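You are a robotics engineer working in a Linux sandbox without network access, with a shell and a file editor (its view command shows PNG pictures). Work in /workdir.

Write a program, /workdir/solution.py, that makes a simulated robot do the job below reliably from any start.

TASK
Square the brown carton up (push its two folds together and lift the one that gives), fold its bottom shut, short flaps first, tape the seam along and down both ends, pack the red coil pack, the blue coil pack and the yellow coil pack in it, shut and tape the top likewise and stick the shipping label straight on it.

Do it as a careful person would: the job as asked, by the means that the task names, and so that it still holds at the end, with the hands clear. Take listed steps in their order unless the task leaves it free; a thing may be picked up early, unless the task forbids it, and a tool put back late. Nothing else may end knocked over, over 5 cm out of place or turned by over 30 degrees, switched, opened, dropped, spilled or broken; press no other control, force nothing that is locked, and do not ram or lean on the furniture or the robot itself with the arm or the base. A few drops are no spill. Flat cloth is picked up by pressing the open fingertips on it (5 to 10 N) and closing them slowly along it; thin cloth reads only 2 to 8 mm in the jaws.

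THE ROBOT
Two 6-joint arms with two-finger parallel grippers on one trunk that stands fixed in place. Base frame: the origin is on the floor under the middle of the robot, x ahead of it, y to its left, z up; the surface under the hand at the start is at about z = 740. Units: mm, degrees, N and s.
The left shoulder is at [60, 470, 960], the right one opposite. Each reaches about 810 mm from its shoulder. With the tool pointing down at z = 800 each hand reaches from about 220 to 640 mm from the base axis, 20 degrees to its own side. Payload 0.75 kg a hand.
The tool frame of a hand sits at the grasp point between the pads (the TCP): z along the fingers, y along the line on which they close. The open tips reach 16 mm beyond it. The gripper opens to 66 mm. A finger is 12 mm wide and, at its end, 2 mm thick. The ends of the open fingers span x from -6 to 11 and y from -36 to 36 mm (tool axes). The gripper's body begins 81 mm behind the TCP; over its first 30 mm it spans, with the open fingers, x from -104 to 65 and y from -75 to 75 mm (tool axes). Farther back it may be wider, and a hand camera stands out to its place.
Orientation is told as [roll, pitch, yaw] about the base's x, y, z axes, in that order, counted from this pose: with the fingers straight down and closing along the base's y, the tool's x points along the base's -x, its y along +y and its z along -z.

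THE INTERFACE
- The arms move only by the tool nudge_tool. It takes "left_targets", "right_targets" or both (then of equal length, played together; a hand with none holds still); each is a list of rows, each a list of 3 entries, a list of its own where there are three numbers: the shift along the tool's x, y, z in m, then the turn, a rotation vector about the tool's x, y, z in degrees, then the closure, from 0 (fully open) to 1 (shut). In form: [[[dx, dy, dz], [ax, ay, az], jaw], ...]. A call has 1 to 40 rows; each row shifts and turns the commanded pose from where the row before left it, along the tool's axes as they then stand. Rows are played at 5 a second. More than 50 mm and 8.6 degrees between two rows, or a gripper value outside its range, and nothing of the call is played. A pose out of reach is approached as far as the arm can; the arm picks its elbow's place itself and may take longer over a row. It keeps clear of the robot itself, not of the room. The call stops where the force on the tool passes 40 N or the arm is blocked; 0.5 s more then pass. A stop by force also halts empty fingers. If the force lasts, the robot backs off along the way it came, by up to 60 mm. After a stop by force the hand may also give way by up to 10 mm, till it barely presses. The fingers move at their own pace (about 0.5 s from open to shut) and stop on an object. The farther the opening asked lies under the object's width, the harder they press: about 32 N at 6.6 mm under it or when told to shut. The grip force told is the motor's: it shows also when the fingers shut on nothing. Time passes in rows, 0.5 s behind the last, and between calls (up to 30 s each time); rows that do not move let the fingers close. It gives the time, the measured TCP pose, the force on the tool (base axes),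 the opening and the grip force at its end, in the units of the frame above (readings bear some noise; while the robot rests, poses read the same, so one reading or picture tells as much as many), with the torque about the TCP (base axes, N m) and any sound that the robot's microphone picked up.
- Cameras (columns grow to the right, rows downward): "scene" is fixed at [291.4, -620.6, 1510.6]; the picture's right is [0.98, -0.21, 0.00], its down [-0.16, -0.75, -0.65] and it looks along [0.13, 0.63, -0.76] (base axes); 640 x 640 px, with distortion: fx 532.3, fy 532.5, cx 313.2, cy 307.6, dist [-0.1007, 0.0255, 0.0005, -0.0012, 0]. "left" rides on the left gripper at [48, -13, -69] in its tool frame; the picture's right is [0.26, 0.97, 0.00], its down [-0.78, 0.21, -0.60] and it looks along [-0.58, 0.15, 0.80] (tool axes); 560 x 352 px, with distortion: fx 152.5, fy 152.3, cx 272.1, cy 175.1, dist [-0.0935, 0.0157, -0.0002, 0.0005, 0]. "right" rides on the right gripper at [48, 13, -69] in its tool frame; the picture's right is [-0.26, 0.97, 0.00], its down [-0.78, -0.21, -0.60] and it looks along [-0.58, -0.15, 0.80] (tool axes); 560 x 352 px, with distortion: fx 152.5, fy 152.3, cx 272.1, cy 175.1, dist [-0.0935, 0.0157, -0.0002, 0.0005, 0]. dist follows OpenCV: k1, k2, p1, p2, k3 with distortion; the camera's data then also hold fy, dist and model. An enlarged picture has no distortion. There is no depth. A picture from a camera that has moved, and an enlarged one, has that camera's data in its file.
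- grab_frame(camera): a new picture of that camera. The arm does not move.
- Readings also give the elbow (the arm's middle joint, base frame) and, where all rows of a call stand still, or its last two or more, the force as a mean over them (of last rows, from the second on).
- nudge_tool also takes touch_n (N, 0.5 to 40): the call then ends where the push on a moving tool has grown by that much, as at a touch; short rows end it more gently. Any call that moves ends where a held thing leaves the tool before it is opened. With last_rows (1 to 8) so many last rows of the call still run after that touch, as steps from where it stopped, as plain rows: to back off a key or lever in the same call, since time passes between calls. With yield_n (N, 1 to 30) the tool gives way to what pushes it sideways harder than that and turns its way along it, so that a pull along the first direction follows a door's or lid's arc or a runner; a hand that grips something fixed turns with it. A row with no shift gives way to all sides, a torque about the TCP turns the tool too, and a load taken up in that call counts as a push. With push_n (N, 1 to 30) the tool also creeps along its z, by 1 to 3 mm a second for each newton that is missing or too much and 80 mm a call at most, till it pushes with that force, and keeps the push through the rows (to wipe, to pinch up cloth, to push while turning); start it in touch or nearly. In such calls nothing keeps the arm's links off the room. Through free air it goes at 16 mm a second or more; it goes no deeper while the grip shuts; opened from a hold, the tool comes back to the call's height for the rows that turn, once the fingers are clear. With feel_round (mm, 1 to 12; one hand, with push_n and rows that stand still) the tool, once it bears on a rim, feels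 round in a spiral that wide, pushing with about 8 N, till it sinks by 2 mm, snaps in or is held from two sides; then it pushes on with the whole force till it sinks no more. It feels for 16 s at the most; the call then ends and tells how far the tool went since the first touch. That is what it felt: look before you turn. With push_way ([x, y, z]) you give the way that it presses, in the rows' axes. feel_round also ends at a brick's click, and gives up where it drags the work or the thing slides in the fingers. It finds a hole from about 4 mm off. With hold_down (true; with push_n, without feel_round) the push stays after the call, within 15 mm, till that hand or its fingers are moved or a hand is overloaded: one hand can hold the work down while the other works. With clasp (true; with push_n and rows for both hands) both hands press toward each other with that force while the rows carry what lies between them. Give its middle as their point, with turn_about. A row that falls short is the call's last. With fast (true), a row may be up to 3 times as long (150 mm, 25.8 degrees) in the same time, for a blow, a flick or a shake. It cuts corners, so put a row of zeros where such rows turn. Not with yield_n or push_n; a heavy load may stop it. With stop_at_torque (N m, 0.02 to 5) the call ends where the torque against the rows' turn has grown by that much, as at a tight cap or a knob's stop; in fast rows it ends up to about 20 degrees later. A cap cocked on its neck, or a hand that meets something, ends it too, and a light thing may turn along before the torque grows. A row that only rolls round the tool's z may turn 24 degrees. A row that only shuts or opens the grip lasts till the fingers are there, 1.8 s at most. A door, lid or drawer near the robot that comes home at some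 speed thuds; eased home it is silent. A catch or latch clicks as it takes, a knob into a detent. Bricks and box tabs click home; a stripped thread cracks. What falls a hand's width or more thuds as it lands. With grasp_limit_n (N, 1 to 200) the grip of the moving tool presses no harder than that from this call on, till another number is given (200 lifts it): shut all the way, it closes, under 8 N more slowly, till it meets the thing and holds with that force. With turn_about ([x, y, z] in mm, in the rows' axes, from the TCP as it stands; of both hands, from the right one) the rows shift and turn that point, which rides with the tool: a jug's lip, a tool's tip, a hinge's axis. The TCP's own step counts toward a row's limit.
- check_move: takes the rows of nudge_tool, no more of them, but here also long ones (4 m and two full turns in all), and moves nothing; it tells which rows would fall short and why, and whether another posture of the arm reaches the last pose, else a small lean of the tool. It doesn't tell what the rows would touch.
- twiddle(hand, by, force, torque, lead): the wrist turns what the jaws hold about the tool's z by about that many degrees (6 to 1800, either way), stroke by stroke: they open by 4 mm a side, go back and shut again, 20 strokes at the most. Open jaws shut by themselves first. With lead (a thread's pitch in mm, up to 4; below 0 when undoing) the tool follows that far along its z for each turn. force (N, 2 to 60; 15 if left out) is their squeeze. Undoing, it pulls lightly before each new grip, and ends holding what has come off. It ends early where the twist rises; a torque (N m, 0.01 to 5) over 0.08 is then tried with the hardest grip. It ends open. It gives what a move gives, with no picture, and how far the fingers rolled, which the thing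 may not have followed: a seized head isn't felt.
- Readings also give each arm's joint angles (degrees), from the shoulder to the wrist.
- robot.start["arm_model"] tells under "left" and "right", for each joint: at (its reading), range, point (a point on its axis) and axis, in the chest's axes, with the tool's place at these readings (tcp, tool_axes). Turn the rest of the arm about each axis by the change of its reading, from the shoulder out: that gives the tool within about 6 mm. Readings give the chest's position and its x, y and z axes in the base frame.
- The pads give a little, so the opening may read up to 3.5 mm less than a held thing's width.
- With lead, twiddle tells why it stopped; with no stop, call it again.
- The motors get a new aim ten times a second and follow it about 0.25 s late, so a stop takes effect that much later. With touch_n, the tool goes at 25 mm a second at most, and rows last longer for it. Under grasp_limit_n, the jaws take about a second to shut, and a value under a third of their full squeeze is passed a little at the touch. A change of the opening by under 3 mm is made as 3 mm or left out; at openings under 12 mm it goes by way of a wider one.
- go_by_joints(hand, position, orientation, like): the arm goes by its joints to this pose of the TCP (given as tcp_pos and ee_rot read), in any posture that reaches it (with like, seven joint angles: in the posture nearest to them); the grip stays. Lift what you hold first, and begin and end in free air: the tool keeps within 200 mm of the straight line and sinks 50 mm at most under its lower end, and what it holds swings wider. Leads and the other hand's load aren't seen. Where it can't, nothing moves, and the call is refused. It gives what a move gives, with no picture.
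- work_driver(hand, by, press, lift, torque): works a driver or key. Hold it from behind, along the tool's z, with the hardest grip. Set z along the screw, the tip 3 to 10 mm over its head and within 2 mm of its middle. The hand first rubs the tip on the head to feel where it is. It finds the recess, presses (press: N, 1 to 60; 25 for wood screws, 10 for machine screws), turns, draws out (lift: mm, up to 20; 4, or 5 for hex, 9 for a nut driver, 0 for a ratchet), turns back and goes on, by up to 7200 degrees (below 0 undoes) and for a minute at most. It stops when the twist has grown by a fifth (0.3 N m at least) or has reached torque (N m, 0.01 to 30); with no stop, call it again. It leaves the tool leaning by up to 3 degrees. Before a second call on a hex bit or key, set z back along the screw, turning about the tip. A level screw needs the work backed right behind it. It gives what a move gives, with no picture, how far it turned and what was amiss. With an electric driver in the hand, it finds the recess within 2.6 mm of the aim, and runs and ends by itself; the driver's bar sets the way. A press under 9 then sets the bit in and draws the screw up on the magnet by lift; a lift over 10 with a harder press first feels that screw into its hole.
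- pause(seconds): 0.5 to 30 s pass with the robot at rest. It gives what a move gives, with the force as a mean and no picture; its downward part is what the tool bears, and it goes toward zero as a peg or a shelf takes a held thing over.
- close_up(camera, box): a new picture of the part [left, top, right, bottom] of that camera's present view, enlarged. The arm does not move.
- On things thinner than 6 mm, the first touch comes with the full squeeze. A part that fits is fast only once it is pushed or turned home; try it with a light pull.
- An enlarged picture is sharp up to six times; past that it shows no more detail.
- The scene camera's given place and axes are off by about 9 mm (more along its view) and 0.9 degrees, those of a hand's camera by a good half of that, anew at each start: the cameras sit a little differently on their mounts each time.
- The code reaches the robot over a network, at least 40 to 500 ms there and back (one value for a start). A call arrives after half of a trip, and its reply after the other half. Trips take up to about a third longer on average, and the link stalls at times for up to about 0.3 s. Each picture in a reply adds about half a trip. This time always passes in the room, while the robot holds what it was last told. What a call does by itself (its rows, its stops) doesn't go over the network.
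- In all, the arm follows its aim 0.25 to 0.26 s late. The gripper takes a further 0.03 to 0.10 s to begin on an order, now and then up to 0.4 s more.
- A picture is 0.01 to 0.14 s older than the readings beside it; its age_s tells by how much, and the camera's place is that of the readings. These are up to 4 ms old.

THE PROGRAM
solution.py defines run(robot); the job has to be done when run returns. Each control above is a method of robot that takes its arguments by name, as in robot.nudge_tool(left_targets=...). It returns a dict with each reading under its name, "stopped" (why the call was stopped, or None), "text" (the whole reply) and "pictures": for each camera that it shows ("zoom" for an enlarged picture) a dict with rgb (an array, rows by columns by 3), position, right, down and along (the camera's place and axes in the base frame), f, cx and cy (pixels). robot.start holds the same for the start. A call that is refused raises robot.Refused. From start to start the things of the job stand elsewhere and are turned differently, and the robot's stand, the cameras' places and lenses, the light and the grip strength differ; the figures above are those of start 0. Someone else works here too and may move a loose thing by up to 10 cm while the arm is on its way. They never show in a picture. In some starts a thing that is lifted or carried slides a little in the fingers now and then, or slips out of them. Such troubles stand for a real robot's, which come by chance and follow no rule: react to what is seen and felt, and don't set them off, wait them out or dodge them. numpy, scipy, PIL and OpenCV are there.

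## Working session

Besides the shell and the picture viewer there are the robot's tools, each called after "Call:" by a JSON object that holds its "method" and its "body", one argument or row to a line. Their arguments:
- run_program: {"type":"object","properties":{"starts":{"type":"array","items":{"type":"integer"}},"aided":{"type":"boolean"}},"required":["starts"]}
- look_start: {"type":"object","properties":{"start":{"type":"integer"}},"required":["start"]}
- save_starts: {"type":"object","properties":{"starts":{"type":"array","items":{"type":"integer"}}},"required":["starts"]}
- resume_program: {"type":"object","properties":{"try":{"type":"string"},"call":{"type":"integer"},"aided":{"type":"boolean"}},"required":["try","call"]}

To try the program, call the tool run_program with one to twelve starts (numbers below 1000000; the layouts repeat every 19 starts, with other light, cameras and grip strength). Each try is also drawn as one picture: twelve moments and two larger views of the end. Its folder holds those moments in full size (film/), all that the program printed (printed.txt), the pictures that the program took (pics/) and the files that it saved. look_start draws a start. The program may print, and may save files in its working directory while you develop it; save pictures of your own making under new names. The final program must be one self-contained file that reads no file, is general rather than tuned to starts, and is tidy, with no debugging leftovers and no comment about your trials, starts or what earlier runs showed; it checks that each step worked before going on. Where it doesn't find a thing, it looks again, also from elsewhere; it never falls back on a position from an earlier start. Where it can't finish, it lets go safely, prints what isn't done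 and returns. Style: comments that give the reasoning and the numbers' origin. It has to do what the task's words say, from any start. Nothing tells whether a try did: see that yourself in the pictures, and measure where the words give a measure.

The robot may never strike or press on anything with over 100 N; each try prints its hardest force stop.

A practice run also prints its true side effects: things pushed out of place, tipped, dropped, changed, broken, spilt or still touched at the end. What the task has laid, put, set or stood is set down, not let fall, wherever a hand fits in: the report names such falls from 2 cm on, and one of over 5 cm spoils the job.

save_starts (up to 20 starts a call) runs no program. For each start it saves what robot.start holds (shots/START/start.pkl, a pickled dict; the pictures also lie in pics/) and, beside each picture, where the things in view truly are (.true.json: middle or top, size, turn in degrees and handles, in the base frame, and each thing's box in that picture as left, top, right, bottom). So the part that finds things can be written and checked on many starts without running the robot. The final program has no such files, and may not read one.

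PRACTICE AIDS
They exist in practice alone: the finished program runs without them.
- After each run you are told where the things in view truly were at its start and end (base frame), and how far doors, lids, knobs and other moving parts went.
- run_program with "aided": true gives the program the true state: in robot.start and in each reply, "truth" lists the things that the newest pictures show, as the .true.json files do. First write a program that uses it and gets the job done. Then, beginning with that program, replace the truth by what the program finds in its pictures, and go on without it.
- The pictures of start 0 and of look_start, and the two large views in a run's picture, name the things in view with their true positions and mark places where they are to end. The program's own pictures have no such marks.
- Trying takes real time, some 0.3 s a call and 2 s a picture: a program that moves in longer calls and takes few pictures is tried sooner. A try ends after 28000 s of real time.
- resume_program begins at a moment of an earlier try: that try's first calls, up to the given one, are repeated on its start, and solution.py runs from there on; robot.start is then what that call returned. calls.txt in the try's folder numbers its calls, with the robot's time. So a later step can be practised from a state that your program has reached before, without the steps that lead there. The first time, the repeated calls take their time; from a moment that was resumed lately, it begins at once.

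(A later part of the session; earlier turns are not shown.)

```bash
cd /workdir && cat parts/70_poses.py parts/75_roller.py
```

```text
# ---------------------------------------------------------------- the hands' poses for each step

def leaning(way, lean, down=-Z):
    """Tool axes with the fingers `lean` degrees from `down` toward `way`, the camera behind them."""
    return tool_frame(down * cos(lean) + way * sin(lean), down * sin(lean) - way * cos(lean))


TIP_EDGE = vec(-6, 0, 16)


def edge_pose(point, way, lean, opening=OPEN, down=-Z):
    """A leaning hand with the leading edge of its fingertips at `point`."""
    R = leaning(way, lean, down)
    return Pose(point - R @ TIP_EDGE, R, opening)


def both(pose_of, *states):
    """Paths of both hands through pose_of(hand, *state)."""
    return {hand: [pose_of(hand, *state) for state in states] for hand in HANDS}


OVERBENT = 136                                 # the walls spring back by 46 degrees, and do not bend farther than this


def carton_presser(carton, up=0):
    """The open right fingers upright on the middle of the flat carton, to drag it."""
    return tip_pose(at_height(carton.point(-30, 0, 0), TABLE + 12 + up), tool_frame(-Z, carton.along), OPEN)


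def fold_stop(carton, gap=0, up=0, lean=16):
    """The left fingertips on the table against the carton's left fold. The push has to run through the
    hinges, 4 mm above the table: at a lean of 16 degrees the 17 mm wide tips touch at that height."""
    fold = at_height(carton.point(-LENGTH / 2 - WIDTH / 2 * cos(carton.wall) - gap, 0, 0), TABLE + 17 * sin(lean) + up)
    return edge_pose(fold, carton.along, lean)


def fold_lifter(carton, wall, gap=0, up=0):
    """The right fingertips at the right fold, which gives: it swings up about the lower wall's right
    hinge. The fingers right themselves as it rises, so that their edge stays in the groove between the boards."""
    hinge = at_height(carton.point(LENGTH / 2 - WIDTH / 2 * cos(carton.wall), 0, 0), TABLE + BOARD)
    fold = hinge + (carton.along * cos(wall) + Z * sin(wall)) * (WIDTH + gap) + Z * up
    return edge_pose(fold, -carton.along, np.interp(wall, [20, 70, 85, 140], [33, 8, 0, -25]))


def squaring_runs(carton):
    walls = np.linspace(carton.wall, OVERBENT, 8)
    return [{'left': [fold_stop(carton, 12, 60), fold_stop(carton), fold_stop(carton, lean=30)],
             'right': [fold_lifter(carton, carton.wall, 12, 60), *(fold_lifter(carton, wall) for wall in walls)]}]


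def opened(carton, wall=90):
    """The lying carton with its end walls at another angle and its lower wall where it was."""
    centre = carton.point(WIDTH / 2 * (cos(wall) - cos(carton.wall)), 0, 0)
    return replace(carton, x=centre[0], y=centre[1], wall=wall)


# A quarter turn of the carton about its length, clasped between the ends of the fingers, which alone
# grip well. `hold` and `camera` are (across, up) from its middle before the turn; they are chosen so that
# the hands stay high and their rails and cameras clear of the table before and after.
Tumble = namedtuple('Tumble', 'hold camera turn')
BOTTOM_UP, BACK_DOWN, TOP_UP = Tumble((-5, 42), (0, -1), -90), Tumble((40, 10), (-1, 0), 90), Tumble((36, 38), (-1, 0), 90)


def clasp(hand, tumble, centre, yaw, part=0, gap=0):
    R = about(2, yaw) @ about(0, tumble.turn * part)
    camera = R @ vec(0, *tumble.camera)
    point = centre + R @ vec(SIDE[hand] * (END + gap), *tumble.hold) - camera * 8.5
    return edge_pose(point, -SIDE[hand] * R[:, 0], 83, 56, camera)


def clasp_runs(carton, tumble, part):
    """Coming to the carton before the turn (part 0), or leaving it after (part 1)."""
    return both(clasp, *((tumble, carton.centre + Z * up, carton.yaw, part, gap) for up, gap in ((65, 22), (0, 14), (0, 0))),
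                (tumble, at_height(carton.centre, 915), carton.yaw, 0.5))


def squeeze(hand, carton, gap=0, up=0):
    """Open fingers on an end wall, to slide and turn the standing carton. The hands lean outward as
    far as the flaps' height demands, and the left one, which has farther to reach, always."""
    lean = 38 if hand == 'left' else np.interp(min(carton.flaps), [0, 30, 90], [35, 20, 12])
    return edge_pose(carton.point(SIDE[hand] * (END + gap), 0, 15 + up), -SIDE[hand] * carton.along, lean)


def squeeze_runs(carton):
    return both(squeeze, (carton, 22, 70), (carton, 14), (carton,))


def corner_cradle(hand, carton, gap=0, up=0):
    """Fingers 40 mm apart astride the near left or the far right corner, which reaches 20 mm in between them."""
    outward = SIDE[hand] * heading(carton.yaw + carton.wall / 2)
    corner = carton.centre + SIDE[hand] * (carton.along * END + heading(carton.yaw + carton.wall) * (WIDTH / 2 + BOARD))
    return edge_pose(corner + outward * (gap - 20) + Z * up, -outward, 38, 40)


def short_flap(hand, carton, angle, gap=0):
    """Two fingertips, so that the walls do not shear, on a short flap bent by `angle`. At a lean of 44
    degrees the rails pass beyond the long flaps' ends, and the two hands' brackets clear each other."""
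    out = SIDE[hand] * carton.along
    way, face = Z * cos(angle) - out * sin(angle), out * cos(angle) + Z * sin(angle)
    tip = (carton.point(SIDE[hand] * (END - BOARD / 2), 0, SHORT_HINGE) + way * np.interp(angle, [0, 50, 90, 120], [62, 60, 45, 36])
           + face * (BOARD / 2 + gap + 8.5 * abs(cos(angle + 44))))
    return tip_pose(tip, leaning(-out, 44), 46)


def wedge(carton, up, opening=OPEN):
    """The right hand upright over the gap between the short flaps; opened, it holds both of them down."""
    return Pose(carton.point(0, -5, LONG_HINGE + 16 + up), tool_frame(-Z, -carton.across), opening)


def long_flap(hand, carton, angle, back=0, opening=0):
    """A hand pinching the corner of a long flap on its own side: the left the far flap, the right the near one."""
    side = SIDE[hand]
    way = Z * cos(angle) + side * carton.across * sin(angle)
    R = leaning(-side * carton.along, 55, -way)
    return Pose(carton.point(side * 100, -side * (WIDTH + BOARD) / 2, LONG_HINGE) + way * 63 - R[:, 2] * back, R, opening)


# Long flaps held at CREASED degrees spring back to about 46, and leave the short ones at about 85.
CREASED, LOOSE = 83, (85, 85, 46, 46)


def folding_runs(carton):
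    return [both(short_flap, (carton, 0, 45), (carton, 60), (carton, 120)), {'right': [wedge(carton, 90), wedge(carton, -18)]},
            both(long_flap, (carton, 0, 60, 50), (carton, 0), (carton, 40), (carton, CREASED))]


def flap_holder(carton, up):
    """The open left fingers on both long flaps, at the end that the tape reaches last."""
    return tip_pose(carton.point(-60, -2, TOP + 8.5 + up), leaning(heading(carton.yaw - 8), 50), OPEN)


def carton_holder(carton, up):
    """The shut left fingers on the far flap, beside the tape's way."""
    return edge_pose(carton.point(-40, 55, TOP + 2.5 + up), heading(carton.yaw - 52), 58, 0)


def gun_pick(gun, up=0, opening=None):
    """The upright hand over the lying gun's handle, its camera toward the nose."""
    return Pose(gun.centre + gun.axes @ (GUN_HOLD + Z * (12 + up)), tool_frame(-Z, gun.axes[:, 0]), opening)


def gun_raised(gun, angle, up=0, tilt=0):
    """The hand that has raised the gun by `angle` about its nose's lower edge, and then by `up`; it may tilt nose up."""
    nose = vec(222, 0, -25)
    tip = gun.centre + gun.axes @ (GUN_HOLD + nose - about(1, angle) @ nose + Z * (up - 4))
    return tip_pose(tip, gun_pick(gun).R @ about(1, tilt))


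def roller_at(carton, held, way, up, lean):
    """The hand that has the roller's axle `way` mm along the seam from the carton's middle, toward its
    left end, and `up` above its top. The gun points down at lean 0; below 0 its handle leads."""
    nose = -Z * cos(lean) - carton.along * sin(lean)
    R = columns(nose, np.cross(-carton.across, nose), -carton.across) @ held.R.T
    return Pose(carton.point(-way, 0, TOP + up) - R @ (held.p + held.R @ ROLLER), R)


ON_WALL, ON_TOP = END + ROLLER_RADIUS, ROLLER_RADIUS + 2
STEEP = -60                                    # the lean at which the roller, not the blade, meets the far end
TAIL = -46                                     # the roller goes this far down the ends, for tails as on the card


def taping_runs(carton):
    held = gun_in_hand(GUN_SWING)
    roller = ((-ON_WALL - 35, TAIL, 3), (-ON_WALL, TAIL, 3), (-ON_WALL, ON_TOP, -3), (-50, ON_TOP, -18), (85, ON_TOP, -40),
              (ON_WALL, ON_TOP, STEEP), (ON_WALL, TAIL, STEEP), (ON_WALL + 35, TAIL, -36))
    return [{'left': [flap_holder(carton, 85), flap_holder(carton, 0)], 'right': [roller_at(carton, held, *r) for r in roller]},
            {'left': [carton_holder(carton, 40), carton_holder(carton, 0)]}]


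def gun_cargo(held):
    return cargo_balls(GUN.body.placed(held.p, held.R))


def pack_grip(centre, axes, up=0, opening=None):
    """A hand on a pack's long sides, 30 mm beyond its middle and leaning back by 26 degrees: in the
    carton, the bracket then passes the far flap and the camera the near one."""
    return tip_pose(centre + axes @ vec(30, 0, 7) + Z * up, axes @ leaning(X, 26), opening)


def pack_slot(carton, slot):
    """Centre and axes of a pack as it touches the carton's floor in slot -1, 0 or 1. In the outer slots
    it is rolled by 20 degrees, which keeps the hand's rail off the short flap."""
    axes = about(2, carton.yaw + 90) @ about(0, -20 * slot) @ about(1, 5)
    rest = np.abs(axes[2]) @ PACK_SIZE / 2
    return carton.point(66 * slot, 10, BOARD / 2 - SHORT_HINGE + rest), axes


SLOTS = dict(zip(COLOURS, (0, 1, -1)))


def packing_run(hand, centre, axes, height=170):
    return {hand: [pack_grip(centre, axes, up, OPEN) for up in (height, height / 3, 0)]}


def label_grip(centre, way, along, up, pitch, opening):
    """Fingers above and below a label that lies along `way`, their tips `along` it from its middle."""
    return tip_pose(centre + way * along + Z * up, tool_frame(way * cos(pitch) - Z * sin(pitch), leftward(way)), opening)


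def label_place(carton):
    """The card shows the label in the middle of one long flap, its length along the seam."""
    return carton.point(0, -LABEL_WIDTH / 2 + 1, TOP), -carton.along


def labelling_runs(carton):
    return [{'right': [label_grip(*label_place(carton), along, up, 40, 0) for along, up in ((-3, 130), (-41, 4), (-90, 7))]}]


def cargo_balls(shape, spacing=40):
    points = shape.samples(spacing)
    return np.c_[points, np.full(len(points), spacing * 0.45)]


# ------------------------------------------------------------------- where the carton should stand

ENOUGH = 22                                    # degrees or mm to spare, beyond which more is no better
HERE = np.zeros((1, 3))


def room_for(room, runs, places, cargo=(), but=('carton',)):
    """What is to spare, in degrees of the joints and mm from other things, when the runs
    ({hand: poses}) are shifted by each of the places."""
    spare = np.full(len(places), float(ENOUGH))
    runs = [(hand, poses) for run in runs for hand, poses in run.items()]
    for hand, poses in runs:
        p, R = stacked(poses)
        spare = np.minimum(spare, room_along(hand, places[:, None] + p, R)[1].max(0))
    hopeful = spare > -15
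    for hand, poses in runs:
        balls = np.vstack([hand_balls(hand, poses[-1].opening or 20), *(b for h, b in cargo if h == hand)])
        points = places[hopeful, None, None] + np.array([pose.p + balls[:, :3] @ pose.R.T for pose in poses])
        spare[hopeful] = np.minimum(spare[hopeful], (room.above_table(points, but) - balls[:, 3]).min((1, 2)) + 5)
    return spare


def room_for_carton(room, carton, places):
    """Likewise for the carton itself: clear of other things, and on the table but for a corner's tip."""
    points = places[:, None] + carton.shape().samples(45)
    corners = [carton.point(s * END, n * (TOP if carton.lying else WIDTH / 2 + BOARD), 0) for s in (-1, 1) for n in (-1, 1)]
    inside = -on_grid(room.from_table, places[:, None] + corners).max(1)
    return np.minimum(room.above_table(points, ('carton',)).min(1) - 15, 14 + np.where(inside > 0, 0.6, 0.3) * inside)


def stands(room, carton, yaws, runs_for, cargo=()):
    """Places for the carton on a 10 mm grid, as (what is to spare for runs_for(carton), carton)."""
    places = vec(*itertools.product(range(270, 500, 10), range(-360, 30, 10), [0]))
    found = []
    for yaw in yaws:
        origin = carton.moved(0, 0, yaw)
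        spare = room_for_carton(room, origin, places)
        usable = spare > -10
        spare = np.minimum(spare[usable], room_for(room, runs_for(origin), places[usable], cargo))
        found += [(s, carton.moved(x, y, yaw)) for s, (x, y, _) in zip(spare, places[usable])]
    return found


def best_stand(candidates, near, weight=0.03):
    """The roomiest stand; each mm of way from `near` counts as `weight` against it, each degree as twice that."""
    def merit(candidate):
        spare, carton = candidate
        return spare - weight * (math.hypot(carton.x - near.x, carton.y - near.y) + 2 * abs(carton.yaw - near.yaw))

    if not candidates:
        raise Trouble('the table has no room for the carton')
    return max(candidates, key=merit)[1]


def best_slide(room, carton, yaws, runs_for, cargo=()):
    """The best way to slide the carton along its length, turn it to one of the yaws, and slide it
    along its length again, so that runs_for(carton) has room. Returns what is to spare and the stops."""
    ticks = np.arange(-150, 151, 10)
    pivots = at_height(carton.centre, 0) + ticks[:, None] * carton.along
    found = []
    for yaw in yaws:
        turning = [carton.moved(0, 0, angle) for angle in np.linspace(carton.yaw, yaw, 4)]
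        spare = np.min([np.minimum(room_for_carton(room, c, pivots), room_for(room, [both(squeeze, (c,))], pivots)) for c in turning], 0) + 8
        usable = np.flatnonzero(spare > min(spare.max() - 5, 5))
        first, second = (grid.ravel() for grid in np.meshgrid(usable, ticks))
        origin = turning[-1]
        places = pivots[first] + second[:, None] * origin.along
        spare = np.min([spare[first], room_for_carton(room, origin, places), room_for(room, [squeeze_runs(origin)], places) + 8,
                        room_for(room, runs_for(origin), places, cargo)], 0)
        merit = spare - 0.03 * (np.abs(ticks[first]) + np.abs(second) + 2 * abs(yaw - carton.yaw))
        i = merit.argmax()
        stops = [carton.moved(*pivots[first[i], :2], carton.yaw), carton.moved(*pivots[first[i], :2], yaw), carton.moved(*places[i, :2], yaw)]
        found.append((merit[i], spare[i], stops))
    return max(found, key=lambda entry: entry[0])[1:]


def gun_berth(room, gun, carton):
    """Where to slide the gun so that its handle is out of the hands' way: swung toward the robot
    about the roll, which carries the weight and so stays well on the table."""
    hub = GUN_HUB.centres[0]
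    others = ('gun', 'carton')
    found = []
    for turn, x, y in itertools.product(range(0, 51, 10), range(-60, 61, 20), range(-100, 1, 20)):
        roll = gun.centre + gun.axes @ hub + vec(x, y, 0)
        berth = gun.moved(*(roll - about(2, gun.yaw + turn) @ hub)[:2], gun.yaw + turn)
        points = berth.bulk().samples(40)
        spare = min(room.above_table(points, others).min() - 30, -on_grid(room.from_table, roll[None])[0] - 70,
                    room_for(room, [{'right': [gun_pick(gun), gun_pick(berth)]}], HERE, but=others)[0])
        found.append((min(spare, 20) + 0.1 * min(carton.shape().distance(points).min(), 150) - 0.02 * (turn + math.hypot(x, y)), berth))
    return max(found, key=lambda entry: entry[0])[1]


def relay_spot(room):
    """The roomiest place on the table where both hands reach a pack, and what is to spare there."""
    places = vec(*itertools.product(range(260, 480, 10), range(-120, 100, 10), [0]))
    found = []
    for yaw in range(-45, 16, 15):
        pack = replace(PACK, z=TABLE + PACK_SIZE[2] / 2, yaw=yaw)
        points = places[:, None] + pack.bulk().samples(27)
        spare = np.min([room.above_table(points).min(1) - 20, -on_grid(room.from_table, points).max(1) - 10,
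                        room_for(room, [packing_run(hand, pack.centre, pack.axes, 70) for hand in HANDS], places, but=())], 0)
        found.append((spare.max(), pack.moved(*places[spare.argmax(), :2], yaw)))
    return max(found, key=lambda entry: entry[0])


# ------------------------------------------------------------------------------- laying tape

PLAY = 6                                       # degrees that the gun twists in the jaws when its roller is pushed
TWIST_PER_MM = 4.8                             # ... and by which that pries them open


class Roller:
    """Steers the held gun by its roller. Places are `way` along the seam and `up` from the carton's top.

    Tape sticks only where the roller presses, and is heard to rip off the roll every 19 mm. The force that it
    takes depends on the arm's friction, so on each wall it is raised until a rip is heard. Round the
    corners the roller goes without force; it would jump them and tear the tape.
    """

    def __init__(self, body, carton, hold, width):
        self.body, self.arm, self.carton, self.hold = body, body.right, carton, hold
        self.axes = columns(-carton.along, carton.across, Z)
        self.width, self.twisting = width, 1
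        self.bias = np.zeros(3)

    @property
    def twist(self):
        return self.twisting * np.clip((self.arm.width - self.width) * TWIST_PER_MM, 0, PLAY)

    def held(self, twist):
        return gun_in_hand(*self.hold, twist)

    def axle(self, twist):
        held = self.held(twist)
        return held.p + held.R @ ROLLER

    def pose(self, way, up, lean, twist=0):
        return shifted(roller_at(self.carton, self.held(twist), way, up, lean), self.axes @ self.bias)

    def go(self, way, up, lean, push=(0, 0), twist=0, trim=0, **pace):
        """Move, pushing (onward, down). Along the axes in `trim`, what the roller lacks is added to later moves.
        Returns what was heard."""
        before = len(self.body.heard)
        self.arm.push = (self.axes @ vec(push[0], 0, -push[1]), self.axle(0))
        self.body.go('right', self.pose(way, up, lean, twist), step=4, **pace)
        tool = self.arm.pose
        self.lack = (self.carton.point(-way, 0, TOP + up) - tool.p - tool.R @ self.axle(self.twist)) @ self.axes
        self.bias += 0.7 * self.lack * trim
        return self.body.heard[before:]

    def climb(self):
        """Start the tape on the right end, and bring the roller up onto the top."""
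        self.go(-ON_WALL - 6, TAIL, 3, trim=Y + Z)
        for force in (3, 5, 7, 9, 11):
            if 'rip' in self.go(-ON_WALL, TAIL, 3, (force, 0), PLAY, Y + Z, settle=3):
                break
        else:
            raise Trouble('the tape does not take')
        for up in (-28, -8):
            self.go(-ON_WALL, up, 3, (force + 1, 0), PLAY, Y)
        self.go(-ON_WALL - 2, -8, 0, settle=3)
        self.go(-ON_WALL + 2, ON_TOP, -3, trim=Y)
        self.go(-END + 8, ON_TOP + 3, -8, trim=X + Y)
        self.go(-END + 13, ON_TOP, -8, (0, 2), settle=1)
        self.go(-END + 18, ON_TOP, -9, (1, 6), 2, settle=2)

    def finish(self):
        """Roll on to the left end and down it, the handle leading ever more, then raise the handle till the blade cuts."""
        for way, lean, trim in ((25, -30, X + Y), (85, -40, X + Y), (END - 12, -42, Y)):
            self.go(way, ON_TOP, lean, (2, 7), PLAY, trim)
        self.go(END - 14, ON_TOP + 2, -55)
        self.twisting = -1
        self.go(ON_WALL - 2, ON_TOP, STEEP)
        self.go(ON_WALL + 6, -6, STEEP, trim=X + Y + Z)
        for force in range(0, 19, 3):
            if 'rip' in self.go(ON_WALL, -6, STEEP, (-force, 0), self.twist, Y + Z, settle=2):
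                break
        for up in (-28, TAIL):
            self.go(ON_WALL, up, STEEP, (-force - 2, 0), -PLAY, Y)
        for lean in range(-48, -17, 6):
            if 'snap' in self.go(ON_WALL, TAIL, lean, (-force, 0), -PLAY, turn=2, settle=1):
                break
        self.go(ON_WALL + 37, TAIL + 10, -40)
```

```bash
cd /workdir && cat parts/60_motion.py parts/50_room.py
```

```text
# ------------------------------------------------------------------------------------ moving

# The joints are springs with friction, so each aim is led by what the joint will lag: its load over its
# stiffness (N m per radian), and its friction (degrees) in the way it last moved. The robot carries
# only 71 % of its own weight by itself, and the shoulder's friction grows with its load.
STIFFNESS = vec(200, 80, 155, 46, 107, 22)
FRICTION = vec(0.13, 0.3, 0.45, 0.2, 0.25, 0.2)
FRICTION_BY_LOAD = vec(0, 0.12, 0, 0, 0, 0)
UNCARRIED = 0.29
ROW_SHIFT, ROW_TURN, ROWS = 48, 8.4, 40        # just under what a row and a call of nudge_tool may hold
CLEAR_FIELD = 10                               # a hand camera sees freely to 20 degrees either side of this angle to the tool's z
NO_FORCE = (np.zeros(3), FINGERTIP)


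class Stopped(Trouble):
    """The robot ended a move early."""


class Arm:
    """One arm's aim. Postures are those of a flawless arm, poses true ones; `joints` and `read` are readings.

    `load` is the (weight, centre in tool axes) of what it carries, `cargo` that thing's balls, and
    `push` the (force, point in tool axes) with which it is to press on the work.
    """

    def __init__(self, hand, reply):
        self.hand = hand
        self.errors = np.zeros(12)
        self.aim = np.delete(reply[f'{hand}_joint angles'], 2)
        self.lead = np.zeros(6)
        self.opening = OPEN
        self.push, self.pushing = NO_FORCE, np.zeros(3)
        self.command = None
        self.unload()
        self.take(reply)

    def unload(self):
        self.load, self.cargo = (0, FINGERTIP), np.zeros((0, 4))

    def take(self, reply):
        R = Rotation.from_euler('xyz', reply[f'{self.hand}_ee_rot'], degrees=True).as_matrix() @ FINGERS_DOWN
        self.read = Pose(vec(*reply[f'{self.hand}_tcp_pos']), R)
        self.width = reply[f'{self.hand}_gripper_width']
        self.joints = nearest_posture(self.hand, *self.read[:2], np.delete(reply[f'{self.hand}_joint angles'], 2))

    @property
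    def goal(self):
        return Pose(*forward(self.hand, self.aim)[:2], self.opening)

    @property
    def pose(self):
        return true_pose(self.hand, self.joints, self.errors)

    @property
    def tip(self):
        pose = self.pose
        return pose.p + pose.R @ FINGERTIP

    @property
    def offset(self):
        """How far the fingertips are from their goal: what they touch is not quite where it was thought."""
        goal = self.goal
        return self.tip - goal.p - goal.R @ FINGERTIP

    def aim_where_it_is(self):
        self.aim, self.lead = nearest_posture(self.hand, *self.pose[:2], self.joints), np.zeros(6)
        self.push, self.pushing = NO_FORCE, np.zeros(3)

    def balls(self, opening=None):
        return np.vstack([hand_balls(self.hand, self.width if opening is None else opening), self.cargo])

    def aim_at(self, posture):
        """Take a new aim; returns the pose to tell the robot so that the arm gets there."""
        self.lead = np.clip(self.lead + (posture - self.aim) / 0.25, -1, 1)
        self.aim = posture
        chain = forward(self.hand, posture)
        own = own_weight_torques(self.hand, chain)
        extra = (joint_torques(self.hand, chain, chain.p + chain.R @ self.load[1], Z * self.load[0])
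                 + joint_torques(self.hand, chain, chain.p + chain.R @ self.push[1], self.pushing))
        lag = self.lead * (FRICTION + FRICTION_BY_LOAD * np.abs(own + extra)) + np.degrees((UNCARRIED * own + extra) / STIFFNESS)
        return Pose(*forward(self.hand, joints_for(self.hand, posture, self.errors) + lag)[:2], self.opening)


class Body:
    """The robot: its two arms, its cameras and its ears."""

    def __init__(self, robot):
        self.robot = robot
        pictures = robot.start['pictures']
        self.arms = {hand: Arm(hand, robot.start) for hand in HANDS}
        self.left, self.right = self.arms.values()
        self.errors = np.zeros(len(ERROR_SPREAD))
        self.casts = {camera: colour_cast(picture['rgb']) for camera, picture in pictures.items()}
        self.mounts = {}
        for hand, arm in self.arms.items():
            camera = camera_pose(pictures[hand])
            self.mounts[hand] = Pose(arm.read.R.T @ (camera.p - arm.read.p), arm.read.R.T @ camera.R)
        self.room = Room(pictures['scene']['position'])
        self.heard = []

    def adopt(self, errors):
        self.errors = errors
        for hand, arm in self.arms.items():
            arm.errors = errors[ARM_ERRORS[hand]]
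            arm.aim_where_it_is()

    def view(self, camera, picture):
        mount, joints = camera_pose(picture), None
        if camera in HANDS:
            pose, mount = mount, self.mounts[camera]
            R = pose.R @ mount.R.T
            joints = nearest_posture(camera, pose.p - R @ mount.p, R, self.arms[camera].joints)
        return View(camera, picture, mount, joints, self.casts[camera]).place(self.errors)

    def look(self, camera):
        return self.view(camera, self.robot.grab_frame(camera=camera)['pictures'][camera])

    def call(self, control, moving=(), **arguments):
        try:
            reply = getattr(self.robot, control)(**arguments)
        except self.robot.Refused as refusal:
            reply = {'stopped': f'refused: {refusal}'}
        else:
            for arm in self.arms.values():
                arm.take(reply)
            self.heard += [sound.strip() for line in reply['text'].splitlines() if line.startswith('heard:')
                           for sound in line[6:].split(',')]
        if reply['stopped'] or 'out of reach' in reply['text']:
            for arm in moving:
                # After a stop by force the robot commands the pose it reads; otherwise it has to be set anew.
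                arm.command = arm.read if 'now the measured one' in reply.get('text', '') else None
                arm.aim_where_it_is()
            raise Stopped(reply['stopped'] or 'a pose was out of reach')

    def pause(self, seconds):
        self.call('pause', seconds=seconds)

    def swing(self, arm, posture):
        """Go by the joints. This alone passes a straight wrist, and it makes the commanded pose known."""
        told = arm.aim_at(posture)
        self.call('go_by_joints', [arm], hand=arm.hand, position=told.p.tolist(),
                  orientation=Rotation.from_matrix(told.R @ FINGERS_DOWN).as_euler('xyz', degrees=True).tolist(),
                  like=np.insert(joints_for(arm.hand, posture, arm.errors), 2, 0).tolist())
        arm.command = told

    def play(self, tracks):
        """Take the arms through equally long lists of (posture, opening), a row or more for each."""
        for arm in tracks:
            if arm.command is None:
                self.swing(arm, arm.aim)
        rows = {arm: [] for arm in tracks}
        count = len(next(iter(tracks.values())))
        for i, entries in enumerate(zip(*tracks.values())):
            told = {}
            for arm, (posture, arm.opening) in zip(tracks, entries):
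                # A change of push is spread over the first five rows.
                arm.pushing = arm.pushing + (arm.push[0] - arm.pushing) / max(min(count, 5) - i, 1)
                told[arm] = arm.aim_at(posture)
            parts = max(rows_between(arm.command, pose, ROW_SHIFT, ROW_TURN) for arm, pose in told.items())
            for arm, pose in told.items():
                steps = [between(arm.command, pose, t) for t in np.linspace(0, 1, parts + 1)]
                rows[arm] += [[(a.R.T @ (b.p - a.p) / 1000).tolist(), turn_of(a.R.T @ b.R).tolist(), 1 - arm.opening / OPEN]
                              for a, b in zip(steps, steps[1:])]
                arm.command = pose
        for first in range(0, len(rows[arm]), ROWS):
            self.call('nudge_tool', tracks, **{f'{arm.hand}_targets': rows[arm][first:first + ROWS] for arm in tracks})

    def move(self, paths, step=25, turn=5.5, settle=0):
        """Straight moves of one or both hands through lists of poses, by `step` mm and `turn` degrees a row."""
        arms = [self.arms[hand] for hand in paths]
        tracks = {arm: [(arm.aim, arm.opening)] for arm in arms}
        previous = [arm.goal for arm in arms]
        for poses in zip(*paths.values()):
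            parts = max(rows_between(a, b, step, turn) for a, b in zip(previous, poses))
            for track, arm, a, b in zip(tracks.values(), arms, previous, poses):
                opening = track[-1][1] if b.opening is None else float(b.opening)
                for t in np.linspace(0, 1, parts + 1)[1:]:
                    posture = nearest_posture(arm.hand, *between(a, b, t)[:2], track[-1][0])
                    if np.abs(posture - track[-1][0]).max() > 70 or posture[2] < ELBOW_OFFSET + 8 \
                            or (np.clip(posture, *JOINT_RANGE) != posture).any():
                        raise Trouble(f'the {arm.hand} arm cannot follow its path')
                    track.append((posture, opening))
            previous = poses
        self.play({arm: track[1:] + track[-1:] * settle for arm, track in tracks.items()})

    def go(self, hand, *poses, **pace):
        self.move({hand: poses}, **pace)

    def shift(self, hand, by, **pace):
        self.go(hand, shifted(self.arms[hand].goal, by), **pace)

    def grip(self, hand, opening):
        """Open or shut the fingers; with their delay they need four rows. Returns the width they reach."""
        self.go(hand, self.arms[hand].goal._replace(opening=opening), settle=3)
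        return self.arms[hand].width

    def relax(self):
        """Have both hands stop pressing with their next move."""
        self.left.push = self.right.push = NO_FORCE

    def distance_for(self, hand, but=()):
        """Distance from the room and from the other arm, as a function of points."""
        other = self.right if hand == 'left' else self.left
        centres, radii = arm_balls(other.hand, other.aim, other.balls())

        def distance(points):
            apart = np.sqrt(np.maximum((points ** 2).sum(-1)[..., None] - 2 * points @ centres.T + (centres ** 2).sum(1), 0))
            return np.minimum(self.room.distance(points, but), (apart - radii).min(-1))
        return distance

    def travel(self, hand, posture, opening=None):
        """A free move, round whatever is in the way. The fingers take their opening on the way."""
        arm = self.arms[hand]
        opening = arm.opening if opening is None else float(opening)
        route = find_route(hand, arm.aim, posture, arm.balls(max(opening, arm.width)), self.distance_for(hand))
        track = []
        for a, b in zip(route, route[1:]):
            postures = np.linspace(a, b, int(np.abs((b - a) * vec(1.3, 1.3, 1.3, 1, 1, 1)).sum() / 11) + 2)
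            if a[4] * b[4] < 0:
                enter, leave = np.clip((np.sign(a[4]) * vec(20, -20) - a[4]) / (b[4] - a[4]), 0, 1)
                track += [(q, opening) for q in np.linspace(a, a + (b - a) * enter, int(len(postures) * enter) + 2)]
                self.play({arm: track})
                self.swing(arm, a + (b - a) * leave)
                track, postures = [], np.linspace(arm.aim, b, int(len(postures) * (1 - leave)) + 2)
            track += [(q, opening) for q in postures[1:]]
        self.play({arm: track + track[-1:]})

    def approach(self, hand, poses):
        """Travel to the first of the poses, in the posture that suits all of them."""
        postures, room = room_along(hand, *stacked(poses))
        best = np.argmax(np.minimum(room, 15) - np.abs(postures[:, 0] - self.arms[hand].aim).sum(1) / 60)
        if room[best] < -20:
            raise Trouble(f'the {hand} arm does not reach the work')
        self.travel(hand, postures[best, 0], poses[0].opening)

    def viewpoints(self, hand, target, distance, slants):
        """Postures, clear of everything, from which the hand's camera sees the target past the fingers;
        `slants` are degrees from straight down. Also the cameras' bearings."""
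        grid = vec(*itertools.product(range(0, 360, 20), slants, range(0, 360, 30)))
        R = about(2, grid[:, 0]) @ about(1, grid[:, 1]) @ about(2, grid[:, 2]) @ FINGERS_DOWN
        camera = target - R[..., 2] * distance
        R = R @ about(1, CLEAR_FIELD)
        postures = inverse(hand, camera - R @ self.mounts[hand].p, R).reshape(-1, 6)
        bearings = np.tile(grid[:, 0], 2)
        usable = (room_in_joints(postures) > 8) & (np.abs(postures[:, 4]) > 25)
        postures, bearings = postures[usable], bearings[usable]
        points, radii = arm_balls(hand, postures, self.arms[hand].balls(OPEN))
        clear = (self.distance_for(hand)(points) - radii).min(1) > CLEARANCE + 5
        return postures[clear], bearings[clear]

    def look_at(self, hand, shape, distance, slants, side=None):
        """A picture of the shape from a handy viewpoint that shows most of it, if may be from the bearing `side`."""
        points = shape.samples(60)
        postures, bearings = self.viewpoints(hand, points.mean(0), distance, slants)
        if not len(postures):
            raise Trouble(f'the {hand} camera has no place to look from')
        tool = forward(hand, postures)
        seen = (points - tool.p[:, None]) @ tool.R - self.mounts[hand].p
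        shown = np.abs(np.degrees(np.arctan2(-seen[..., 0], seen[..., 2])) - CLEAR_FIELD) < 20
        effort = np.abs(postures - self.arms[hand].aim).sum(1) / 10 - 100 * shown.mean(1)
        if side is not None:
            effort += np.abs(wrapped(bearings - side))
        self.travel(hand, postures[effort.argmin()])
        return self.look(hand)


def rows_between(a, b, step, turn):
    return max(1, math.ceil(max(np.linalg.norm(b.p - a.p) / step, np.linalg.norm(turn_of(a.R.T @ b.R)) / turn) - 1e-6))


def stacked(poses):
    return np.array([pose.p for pose in poses]), np.array([pose.R for pose in poses])


# ----------------------------------------------------------------------------- keeping clear

CELL = 10
GRID = np.stack(np.meshgrid(np.arange(120, 1000, CELL), np.arange(-1000, 800, CELL), [TABLE], indexing='ij'), -1)[:, :, 0]
CLUTTER_TOP = TABLE + 160                      # heaps of cloth stand up to 145 high
CLEARANCE = 25                                 # kept on free moves: several times the arm's lag and sag


def on_grid(values, points):
    cells = np.moveaxis((points[..., :2] - GRID[0, 0, :2]) / CELL, -1, 0)
    return ndimage.map_coordinates(values, cells, order=1, mode='nearest')


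def signed_distance(region):
    """Distance from a region of the grid, below 0 within it."""
    if not region.any():
        return np.full(region.shape, 1e3)
    outside, inside = ndimage.distance_transform_edt(~region), ndimage.distance_transform_edt(region)
    return np.where(region, 0.5 - inside, outside - 0.5) * CELL


class Room:
    """What the arms must not meet: the table, the robot, the things of the job by name, and clutter,
    which is whatever else hides the table. Until the table is mapped, all of it counts as cluttered."""

    def __init__(self, scene_camera):
        self.fixed = PLATFORM + block(*scene_camera, (160, 160, 160))
        for shoulder in SHOULDER.values():
            self.fixed += block(*shoulder - Z * 60, (190, 190, 240))
        self.things = {}
        self.from_clutter = np.full(GRID.shape[:2], -1e3)
        self.from_table = np.full(GRID.shape[:2], -1e3)

    def supposing(self, name, thing):
        """The room as it would be with a thing elsewhere."""
        room = copy.copy(self)
        room.things = {**self.things, name: thing.bulk()}
        return room

    def map_table(self, views):
        green = np.any([view.read(ndimage.binary_erosion(view.mask('table')), GRID) for view in views], 0)
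        green = ndimage.binary_opening(green)
        table = cv2.fillConvexPoly(np.zeros(green.shape, np.uint8), cv2.convexHull(cv2.findNonZero(np.uint8(green))), 1) > 0
        # Known things hide a little more than they stand on, and slivers along the edge are no clutter.
        known = sum(self.things.values(), Boxes()).distance(GRID) < 35
        self.from_clutter = signed_distance(ndimage.binary_opening(table & ~green & ~known, iterations=2))
        self.from_table = signed_distance(table)

    def on_bare_table(self, origin, rays):
        """Which lines of sight end well inside the table's edge and pass the other things by. The floor,
        the tape roll and a pack's shaded side all have nearly the carton's colour."""
        ends = origin + rays * (TABLE - origin[2]) / np.minimum(rays[:, 2:], -1e-3)
        others = sum((shape for name, shape in self.things.items() if name != 'carton'), Boxes())
        return (on_grid(self.from_table, ends) < -15) & (others.miss(origin, rays) > 10)

    def above_table(self, points, but=()):
        """Distance of points from all that stands on or by the table, but the named things."""
        shapes = sum((shape for name, shape in self.things.items() if name not in but), self.fixed)
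        aside, above = on_grid(self.from_clutter, points), points[..., 2] - CLUTTER_TOP
        clutter = np.hypot(np.maximum(aside, 0), np.maximum(above, 0)) + np.minimum(np.maximum(aside, above), 0)
        return np.minimum(shapes.distance(points), clutter)

    def distance(self, points, but=()):
        return np.minimum(self.above_table(points, but), points[..., 2] - TABLE)


def find_route(hand, start, goal, tool_balls, distance):
    """Postures that lead from start to goal, joined by straight moves of the joints, clear of
    everything by CLEARANCE; near the two ends only by as much as those allow.

    Shortest paths are tried through a net of postures above and between the ends, and only the
    links on such a path are checked.
    """
    ends = np.stack([start, goal])
    end_points, radii = arm_balls(hand, ends, tool_balls)
    end_room = distance(end_points) - radii

    def clear(postures):
        points = arm_balls(hand, postures, tool_balls)[0]
        allowed = (end_room[:, None] - 3 + 0.15 * np.linalg.norm(points - end_points[:, None], axis=-1)).min(0)
        return (distance(points) - radii >= np.minimum(allowed, CLEARANCE)).all(1) & (points[..., 2].max(1) < 1420)

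    raised = [nearest_posture(hand, p + Z * up - R[:, 2] * back, R, q) for q in ends for p, R in [forward(hand, q)[:2]]
              for up, back in ((50, 0), (110, 0), (180, 0), (20, 50), (80, 60))]
    rng = np.random.default_rng(0)
    for scatter in (1, 1.6, 2.4):
        blends = start + rng.random((200, 1)) * (goal - start)
        nodes = np.vstack([raised, blends + rng.normal(vec(0, -8, -5, 0, 0, 0), vec(10, 12, 12, 15, 15, 15) * scatter, (200, 6))])
        nodes = np.vstack([ends, nodes[clear(nodes) & (room_in_joints(nodes) > 3) & (np.abs(nodes[:, 4]) > 22)]])
        costs = np.linalg.norm((nodes[:, None] - nodes) * vec(1, 1, 1, 0.6, 0.6, 0.4), axis=-1) + 8
        checked = set()
        for _ in range(400):
            before = dijkstra(costs, indices=0, return_predecessors=True)[1]
            path = [1]
            while path[-1] > 0:
                path.append(before[path[-1]])
            if path[-1] < 0:
                break
            for a, b in zip(path, path[1:]):
                if (a, b) not in checked and not clear(np.linspace(nodes[a], nodes[b], int(costs[a, b] / 2))).all():
                    costs[a, b] = costs[b, a] = 0
                    break
                checked.add((a, b))
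            else:
                return nodes[path[::-1]]
    raise Trouble(f'no clear way for the {hand} arm')


def room_along(hand, p, R):
    """For runs of poses (along the last axis but the vector's), each of the two postures and the
    degrees it has to spare: from the joints' limits, and from a straight wrist, which cannot be steered."""
    postures = inverse(hand, p, R)
    room = np.minimum(room_in_joints(postures), np.abs(postures[..., 4]) - 5).min(-1)
    jumps = np.abs(np.diff(postures, axis=-2)).max((-1, -2), initial=0)
    return postures, np.where(jumps < 130, room, -90)
```

```bash
cd /workdir && cat parts/10_geometry.py parts/20_arm.py parts/30_shapes.py
```

```text
"""Build a flat carton up, pack three coil packs in it, tape it shut and label it.

Units are mm, degrees, N and s, in the robot's base frame. The file runs from the general to the
particular: geometry, the arms' kinematics, the shapes of the things, seeing, keeping clear of
things, moving, the hands' poses for each step, and the job itself.
"""
import copy
import itertools
import math
from collections import namedtuple
from dataclasses import dataclass, replace
from functools import partial

import cv2
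import numpy as np
from scipy import ndimage
from scipy.sparse.csgraph import dijkstra
from scipy.spatial.transform import Rotation


class Trouble(Exception):
    """A step did not go as meant; it may be tried again."""


# ---------------------------------------------------------------------------------- geometry

X, Y, Z = np.eye(3)
TABLE = 740.0


def vec(*values):
    return np.array(values, float)


def unit(v):
    return v / np.linalg.norm(v, axis=-1, keepdims=True)


def sin(deg):
    return np.sin(np.radians(deg))


def cos(deg):
    return np.cos(np.radians(deg))


def heading(deg):
    return vec(cos(deg), sin(deg), 0)


def bearing(v):
    return math.degrees(math.atan2(v[1], v[0]))


def wrapped(deg, period=360):
    return (deg + period / 2) % period - period / 2


def leftward(v):
    """The level direction a quarter turn to the left of v."""
    return vec(-v[1], v[0], 0)


def at_height(p, z):
    return vec(p[0], p[1], z)


def columns(*axes):
    return np.stack(axes, -1)


def turned(rotation_vector):
    return Rotation.from_rotvec(np.radians(rotation_vector)).as_matrix()


def turn_of(R):
    return np.degrees(Rotation.from_matrix(R).as_rotvec())


def about(axis, deg):
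    """Rotation matrices about coordinate axis 0, 1 or 2, for any array of angles."""
    i, j = (axis + 1) % 3, (axis + 2) % 3
    R = np.zeros(np.shape(deg) + (3, 3))
    R[..., axis, axis] = 1
    R[..., i, i] = R[..., j, j] = cos(deg)
    R[..., j, i] = sin(deg)
    R[..., i, j] = -R[..., j, i]
    return R


def tool_frame(z, x):
    """Tool axes with the fingers along z and the camera side as near to x as may be."""
    z = unit(z)
    x = unit(x - z * (z @ x))
    return columns(x, vec(z[1] * x[2] - z[2] * x[1], z[2] * x[0] - z[0] * x[2], z[0] * x[1] - z[1] * x[0]), z)


class Boxes:
    """A shape as a union of turned boxes, each given as (centre, axes, size)."""

    def __init__(self, boxes=()):
        self.boxes = list(boxes)
        self.centres = np.array([b[0] for b in self.boxes], float).reshape(-1, 3)
        self.axes = np.array([b[1] for b in self.boxes], float).reshape(-1, 3, 3)
        self.halves = np.array([b[2] for b in self.boxes], float).reshape(-1, 3) / 2

    def __add__(self, other):
        return Boxes(self.boxes + other.boxes)

    def placed(self, p, R):
        return Boxes((p + R @ c, R @ A, size) for c, A, size in self.boxes)

    def distance(self, points):
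        """Signed distance of points from the shape."""
        nearest = np.full(points.shape[:-1], np.inf)
        for centre, axes, half in zip(self.centres, self.axes, self.halves):
            out = np.abs((points - centre) @ axes) - half
            nearest = np.minimum(nearest, np.sqrt((np.maximum(out, 0) ** 2).sum(-1)) + np.minimum(out.max(-1), 0))
        return nearest

    def miss(self, origins, directions):
        """By how much each line misses the shape: 0 on its outline, below 0 within it.

        A line and a box can be parted only along the line's cross product with an edge of the box.
        """
        d = directions @ self.axes
        moment = np.abs(np.cross((origins - self.centres[:, None]) @ self.axes, d))
        d, half = np.abs(d), self.halves[:, None]
        j, k = [1, 2, 0], [2, 0, 1]
        gaps = (moment - half[..., j] * d[..., k] - half[..., k] * d[..., j]) / (np.hypot(d[..., j], d[..., k]) + 1e-9)
        return gaps.max(2).min(0)

    def samples(self, spacing):
        """Points spread through the shape."""
        points = []
        for centre, axes, half in zip(self.centres, self.axes, self.halves):
            ticks = [np.linspace(-h, h, 2 * n + 1)[1::2] for h in half for n in [math.ceil(2 * h / spacing)]]
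            points.append(centre + np.array(list(itertools.product(*ticks))) @ axes.T)
        return np.concatenate(points)


# -------------------------------------------------------------------------------- kinematics

HANDS = ('left', 'right')
SIDE = {'left': -1, 'right': 1}
# Link lengths and joint ranges as robot.start['arm_model'] gives them. The elbow sits 11.25 degrees
# off the upper arm's line. The model's third joint is a dummy and is left out.
SHOULDER = {'left': vec(60, 470, 960), 'right': vec(60, -470, 960)}
UPPER_ARM, FOREARM, HAND, ELBOW_OFFSET = 305.9, 300.0, 199.7, 11.25
JOINT_RANGE = vec([-175, -104, 2, -175, -105, -175], [175, 70, 178, 175, 126, 175])
FINGERS_DOWN = np.diag([-1.0, 1.0, -1.0])      # the tool's axes at roll = pitch = yaw = 0
OPEN = 66.0
FINGERTIP = vec(2.5, 0, 16)                    # the middle between the fingers' ends, in tool axes

# A pose of the tool; `opening` None keeps the fingers as they are.
Pose = namedtuple('Pose', 'p R opening', defaults=[None])
Chain = namedtuple('Chain', 'p R elbow wrist axes')


def tip_pose(tip, R, opening=None):
    return Pose(tip - R @ FINGERTIP, R, opening)


def shifted(pose, by):
    return pose._replace(p=pose.p + by)


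def between(a, b, t):
    return Pose(a.p + (b.p - a.p) * t, a.R @ turned(turn_of(a.R.T @ b.R) * t), b.opening)


def forward(hand, q):
    """Tool pose, elbow, wrist and joint axes for any array of postures."""
    side = SIDE[hand]
    base = about(2, side * q[..., 0])
    elbow = SHOULDER[hand] + (base @ about(1, q[..., 1] + ELBOW_OFFSET))[..., 2] * UPPER_ARM
    fore = base @ about(1, q[..., 1] + q[..., 2])
    wrist = elbow + fore[..., 2] * FOREARM
    rolled = fore @ about(2, side * q[..., 3])
    R = rolled @ about(1, q[..., 4]) @ about(2, side * q[..., 5])
    axes = [side * base[..., 2], base[..., 1], base[..., 1], side * fore[..., 2], rolled[..., 1], side * R[..., 2]]
    return Chain(wrist + R[..., 2] * HAND, R, elbow, wrist, np.stack(axes, -2))


def inverse(hand, p, R):
    """Both elbow-up postures (wrist bent one way or the other) for any array of poses.

    A pose out of reach gives the stretched arm; `room_in_joints` tells.
    """
    side = SIDE[hand]
    w = p - R[..., 2] * HAND - SHOULDER[hand]
    span = np.linalg.norm(w, axis=-1)
    swing = np.degrees(np.arctan2(w[..., 1], w[..., 0]))
    slope = np.degrees(np.arctan2(np.hypot(w[..., 0], w[..., 1]), w[..., 2]))
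    upper, lower = (np.degrees(np.arccos(np.clip((a * a + span * span - b * b) / (2 * a * span), -1, 1)))
                    for a, b in ((UPPER_ARM, FOREARM), (FOREARM, UPPER_ARM)))
    M = np.swapaxes(about(2, swing) @ about(1, slope + lower), -1, -2) @ R
    postures = []
    for way in (1, -1):
        roll = np.degrees(np.arctan2(way * M[..., 1, 2], way * M[..., 0, 2]))
        bend = way * np.degrees(np.arccos(np.clip(M[..., 2, 2], -1, 1)))
        twist = np.degrees(np.arctan2(way * M[..., 2, 1], -way * M[..., 2, 0]))
        postures.append(np.stack([side * swing, slope - upper - ELBOW_OFFSET, upper + lower + ELBOW_OFFSET,
                                  side * roll, bend, side * twist], -1))
    return np.stack(postures)


def nearest_posture(hand, p, R, near):
    postures = inverse(hand, p, R)
    return postures[np.abs(postures - near).sum(-1).argmin()]


def true_pose(hand, joints, errors):
    """Where the tool is when the joints read so. `errors` are the six joints' zeros, then the shift
    and the turn of the whole arm on its stand."""
    p, R = forward(hand, joints + errors[:6])[:2]
    stand = turned(errors[9:])
    return Pose(SHOULDER[hand] + errors[6:9] + stand @ (p - SHOULDER[hand]), stand @ R)


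def joints_for(hand, posture, errors):
    """What the joints read when the tool is where a flawless arm in this posture would have it."""
    p, R = forward(hand, posture)[:2]
    back = turned(-errors[9:])
    return nearest_posture(hand, SHOULDER[hand] + back @ (p - SHOULDER[hand] - errors[6:9]), back @ R, posture) - errors[:6]


def room_in_joints(q):
    """Degrees to the nearest joint limit. An elbow within 30 degrees of straight counts as one:
    there the joints' friction reads as so much force that the robot stops itself."""
    return np.minimum(np.minimum(q - JOINT_RANGE[0], JOINT_RANGE[1] - q).min(-1), q[..., 2] - ELBOW_OFFSET - 30)


def joint_torques(hand, chain, point, force):
    """N m that the joints must give for the arm to exert `force` at `point`."""
    pivots = np.array([SHOULDER[hand]] * 2 + [chain.elbow] + [chain.wrist] * 3)
    return (chain.axes * np.cross((point - pivots) / 1000, force)).sum(1)


def own_weight_torques(hand, chain):
    """N m that carry the arm itself: three links of about 0.8 kg each."""
    links = ((2, SHOULDER[hand] + (chain.elbow - SHOULDER[hand]) * 0.7, 7.8),
             (3, chain.elbow + (chain.wrist - chain.elbow) * 0.55, 7.4),
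             (6, chain.wrist + chain.R @ vec(-8, 0, 85), 7.8))
    return sum(joint_torques(hand, chain, centre, Z * weight) * (np.arange(6) < joints)
               for joints, centre, weight in links)


def hand_balls(hand, opening):
    """Balls (x, y, z, radius in tool axes) that cover the hand: fingers, rail, motor, the camera
    on its +x side and the bracket on its -x side."""
    balls = [(0, 0, -103, 25), (0, 0, -140, 38), (0, 0, -190, 42), (50, 13 * SIDE[hand], -75, 21), (30, 0, -105, 20),
             (-60, 0, -150, 22), (-90, 0, -113, 23), (-110, 0, -135, 26)]
    for side in (-1, 1):
        y = opening / 2
        balls += [(2.5, side * (y + 1), 8, 9), (2.5, side * (y + 4), -12, 11), (0, side * (y + 8), -38, 15),
                  (0, side * (y + 12), -66, 18), (0, side * 59, -97, 18), (0, side * 32, -105, 22)]
    return vec(*balls)


def arm_balls(hand, q, tool_balls):
    """Centres and radii of balls over the arm and whatever rides on the tool, for any array of postures."""
    chain = forward(hand, q)
    on_tool = chain.p[..., None, :] + tool_balls[:, :3] @ np.swapaxes(chain.R, -1, -2)
    along = np.linspace(0, 0.8, 5)[:, None]
    on_forearm = chain.elbow[..., None, :] * (1 - along) + chain.wrist[..., None, :] * along
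    return np.concatenate([on_tool, on_forearm], -2), np.r_[tool_balls[:, 3], [42] * len(along)]


# -------------------------------------------------------------------------------- the things

# The carton's measures: hinge to hinge 220 x 150, board 4 thick and outside the hinges. The long
# flaps hinge 50.5 from the middle, the short ones a board's thickness nearer; all are 76 long.
LENGTH, WIDTH, BOARD, FLAP = 220.0, 150.0, 4.0, 76.0
LONG_HINGE, SHORT_HINGE = 50.5, 46.5
END = LENGTH / 2 + BOARD                       # from the middle to an end wall's outer face
TOP = LONG_HINGE + BOARD / 2                   # ... and to the outer face of shut flaps
# Heights of the middle: lying on a long wall, standing on open flaps, standing on shut ones.
LYING, ON_FLAPS, UPRIGHT = TABLE + WIDTH / 2 + BOARD, TABLE + LONG_HINGE + FLAP, TABLE + TOP
SPREAD, SHUT = (0, 0, 0, 0), (90, 90, 90, 90)


@dataclass
class Carton:
    """The carton: `along` points from its left end to its right one, `across` away from the robot.

    `flaps` are the angles, inward from their walls' planes, of the left, right, near and far flap on
    top; `other_flaps` those underneath. A lying carton is the standing one tipped toward the robot.
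    `wall` is the angle between the lower long wall and the end walls: 2 when flat, 90 when square.
    """
    x: float
    y: float
    yaw: float
    lying: bool = True
    wall: float = 90
    flaps: tuple = SPREAD
    other_flaps: tuple = SPREAD

    @property
    def centre(self):
        if self.lying:
            return vec(self.x, self.y, TABLE + BOARD + WIDTH / 2 * sin(self.wall))
        return vec(self.x, self.y, UPRIGHT if self.other_flaps == SHUT else ON_FLAPS)

    @property
    def along(self):
        return heading(self.yaw)

    @property
    def across(self):
        return heading(self.yaw + 90)

    def point(self, along, across, up):
        return self.centre + self.along * along + self.across * across + Z * up

    def moved(self, x, y, yaw):
        return replace(self, x=x, y=y, yaw=yaw)

    def bulk(self):
        return self.shape()

    def shape(self):
        slant = heading(self.wall)
        walls = ((-X * LENGTH / 2, slant, leftward(slant), WIDTH, SHORT_HINGE),
                 (X * LENGTH / 2, slant, -leftward(slant), WIDTH, SHORT_HINGE),
                 (-slant * WIDTH / 2, X, -Y, LENGTH, LONG_HINGE),
                 (slant * WIDTH / 2, X, Y, LENGTH, LONG_HINGE))
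        boxes = []
        for (inner, run, out, length, hinge), upper, lower in zip(walls, self.flaps, self.other_flaps):
            middle = inner + out * BOARD / 2
            boxes.append((middle, columns(run, out, Z), (length + BOARD * sin(self.wall), BOARD, 2 * hinge)))
            for end, angle in ((Z, upper), (-Z, lower)):
                way, face = end * cos(angle) - out * sin(angle), out * cos(angle) + end * sin(angle)
                boxes.append((middle + end * hinge + way * FLAP / 2, columns(run, face, way), (length - 4, BOARD, FLAP)))
        return Boxes(boxes).placed(self.centre, about(2, self.yaw) @ about(0, 90 * self.lying))


def block(x, y, z, size):
    return Boxes([(vec(x, y, z), np.eye(3), size)])


def disc(x, y, z, radius, thickness):
    """Eight boxes turned about z make a 16-sided disc."""
    size = (2 * radius * 0.99, 2 * radius * 0.197, thickness)
    return Boxes((vec(x, y, z), about(2, 22.5 * i), size) for i in range(8))


@dataclass
class Thing:
    """A rigid thing on the table: `form` is the part that it is known by, `body` all that must not
    be hit, and `z` the height of its own origin."""
    form: Boxes
    body: Boxes
    z: float
    x: float = 0
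    y: float = 0
    yaw: float = 0

    @property
    def centre(self):
        return vec(self.x, self.y, self.z)

    @property
    def axes(self):
        return about(2, self.yaw)

    def moved(self, x, y, yaw):
        return replace(self, x=x, y=y, yaw=yaw)

    def shape(self):
        return self.form.placed(self.centre, self.axes)

    def bulk(self):
        return self.body.placed(self.centre, self.axes)


# The tape gun in its own axes: x from the handle to the nose, y toward the blade, z along the roll's axis.
GUN_HANDLE = block(-86.5, -17, 0, (128, 19, 31))
GUN_HUB = disc(36.5, 9.5, 25.5, 37.7, 2)
GUN_ROLL = disc(36.5, 9.5, 1, 55, 50)
ROLLER, ROLLER_RADIUS = vec(137.6, -46, 0), 14
GUN_WEIGHT, GUN_BALANCE = 4.5, vec(25, 5, 0)
GUN = Thing(GUN_HANDLE + GUN_HUB,
            GUN_HANDLE + GUN_ROLL + block(115, -30, 0, (75, 62, 56)) + block(20, -15, -27, (130, 70, 4)), TABLE + 29)

# The gun is taken 72 mm behind its middle. Its weight swings it down between the pads; it is let swing
# to 72 degrees, where it lies nearly in line with the hand and the jaws bear the roller's push best.
GUN_HOLD, GUN_SWING = vec(-72, -18, -4), 72


def gun_in_hand(swing, along=0, twist=0):
    """The gun's pose in tool axes. It swings and twists about the fingertips."""
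    R = columns(vec(cos(swing), 0, sin(swing)), -Y, vec(sin(swing), 0, -cos(swing))) @ about(2, twist)
    return Pose(vec(2, 0, 12) - R @ (GUN_HOLD + X * along), R)


# Packs, tray and label have their x along a pack's or the label's length. The label overhangs its feeder by 30.
COLOURS = ('red', 'blue', 'yellow')
PACK_SIZE, STICKER_SIZE, PACK_WEIGHT = (104, 54, 44), (88, 46, 0.6), 1.5
PACK = Thing(block(0, 0, 22, STICKER_SIZE), block(0, 0, 0, PACK_SIZE), TABLE + 26)
TRAY = Thing(*[block(0, 0, 0, (150, 270, 14))] * 2, TABLE + 7)
LABEL_LENGTH, LABEL_WIDTH = 114, 76
LABEL_SHEET = block(0, 0, 0, (LABEL_LENGTH, LABEL_WIDTH, 0.6))
LABEL = Thing(LABEL_SHEET, LABEL_SHEET + block(32, 0, -38, (122, 120, 74)), TABLE + 75)
PLATFORM = block(-110, 0, 417, (600, 1600, 832))
```

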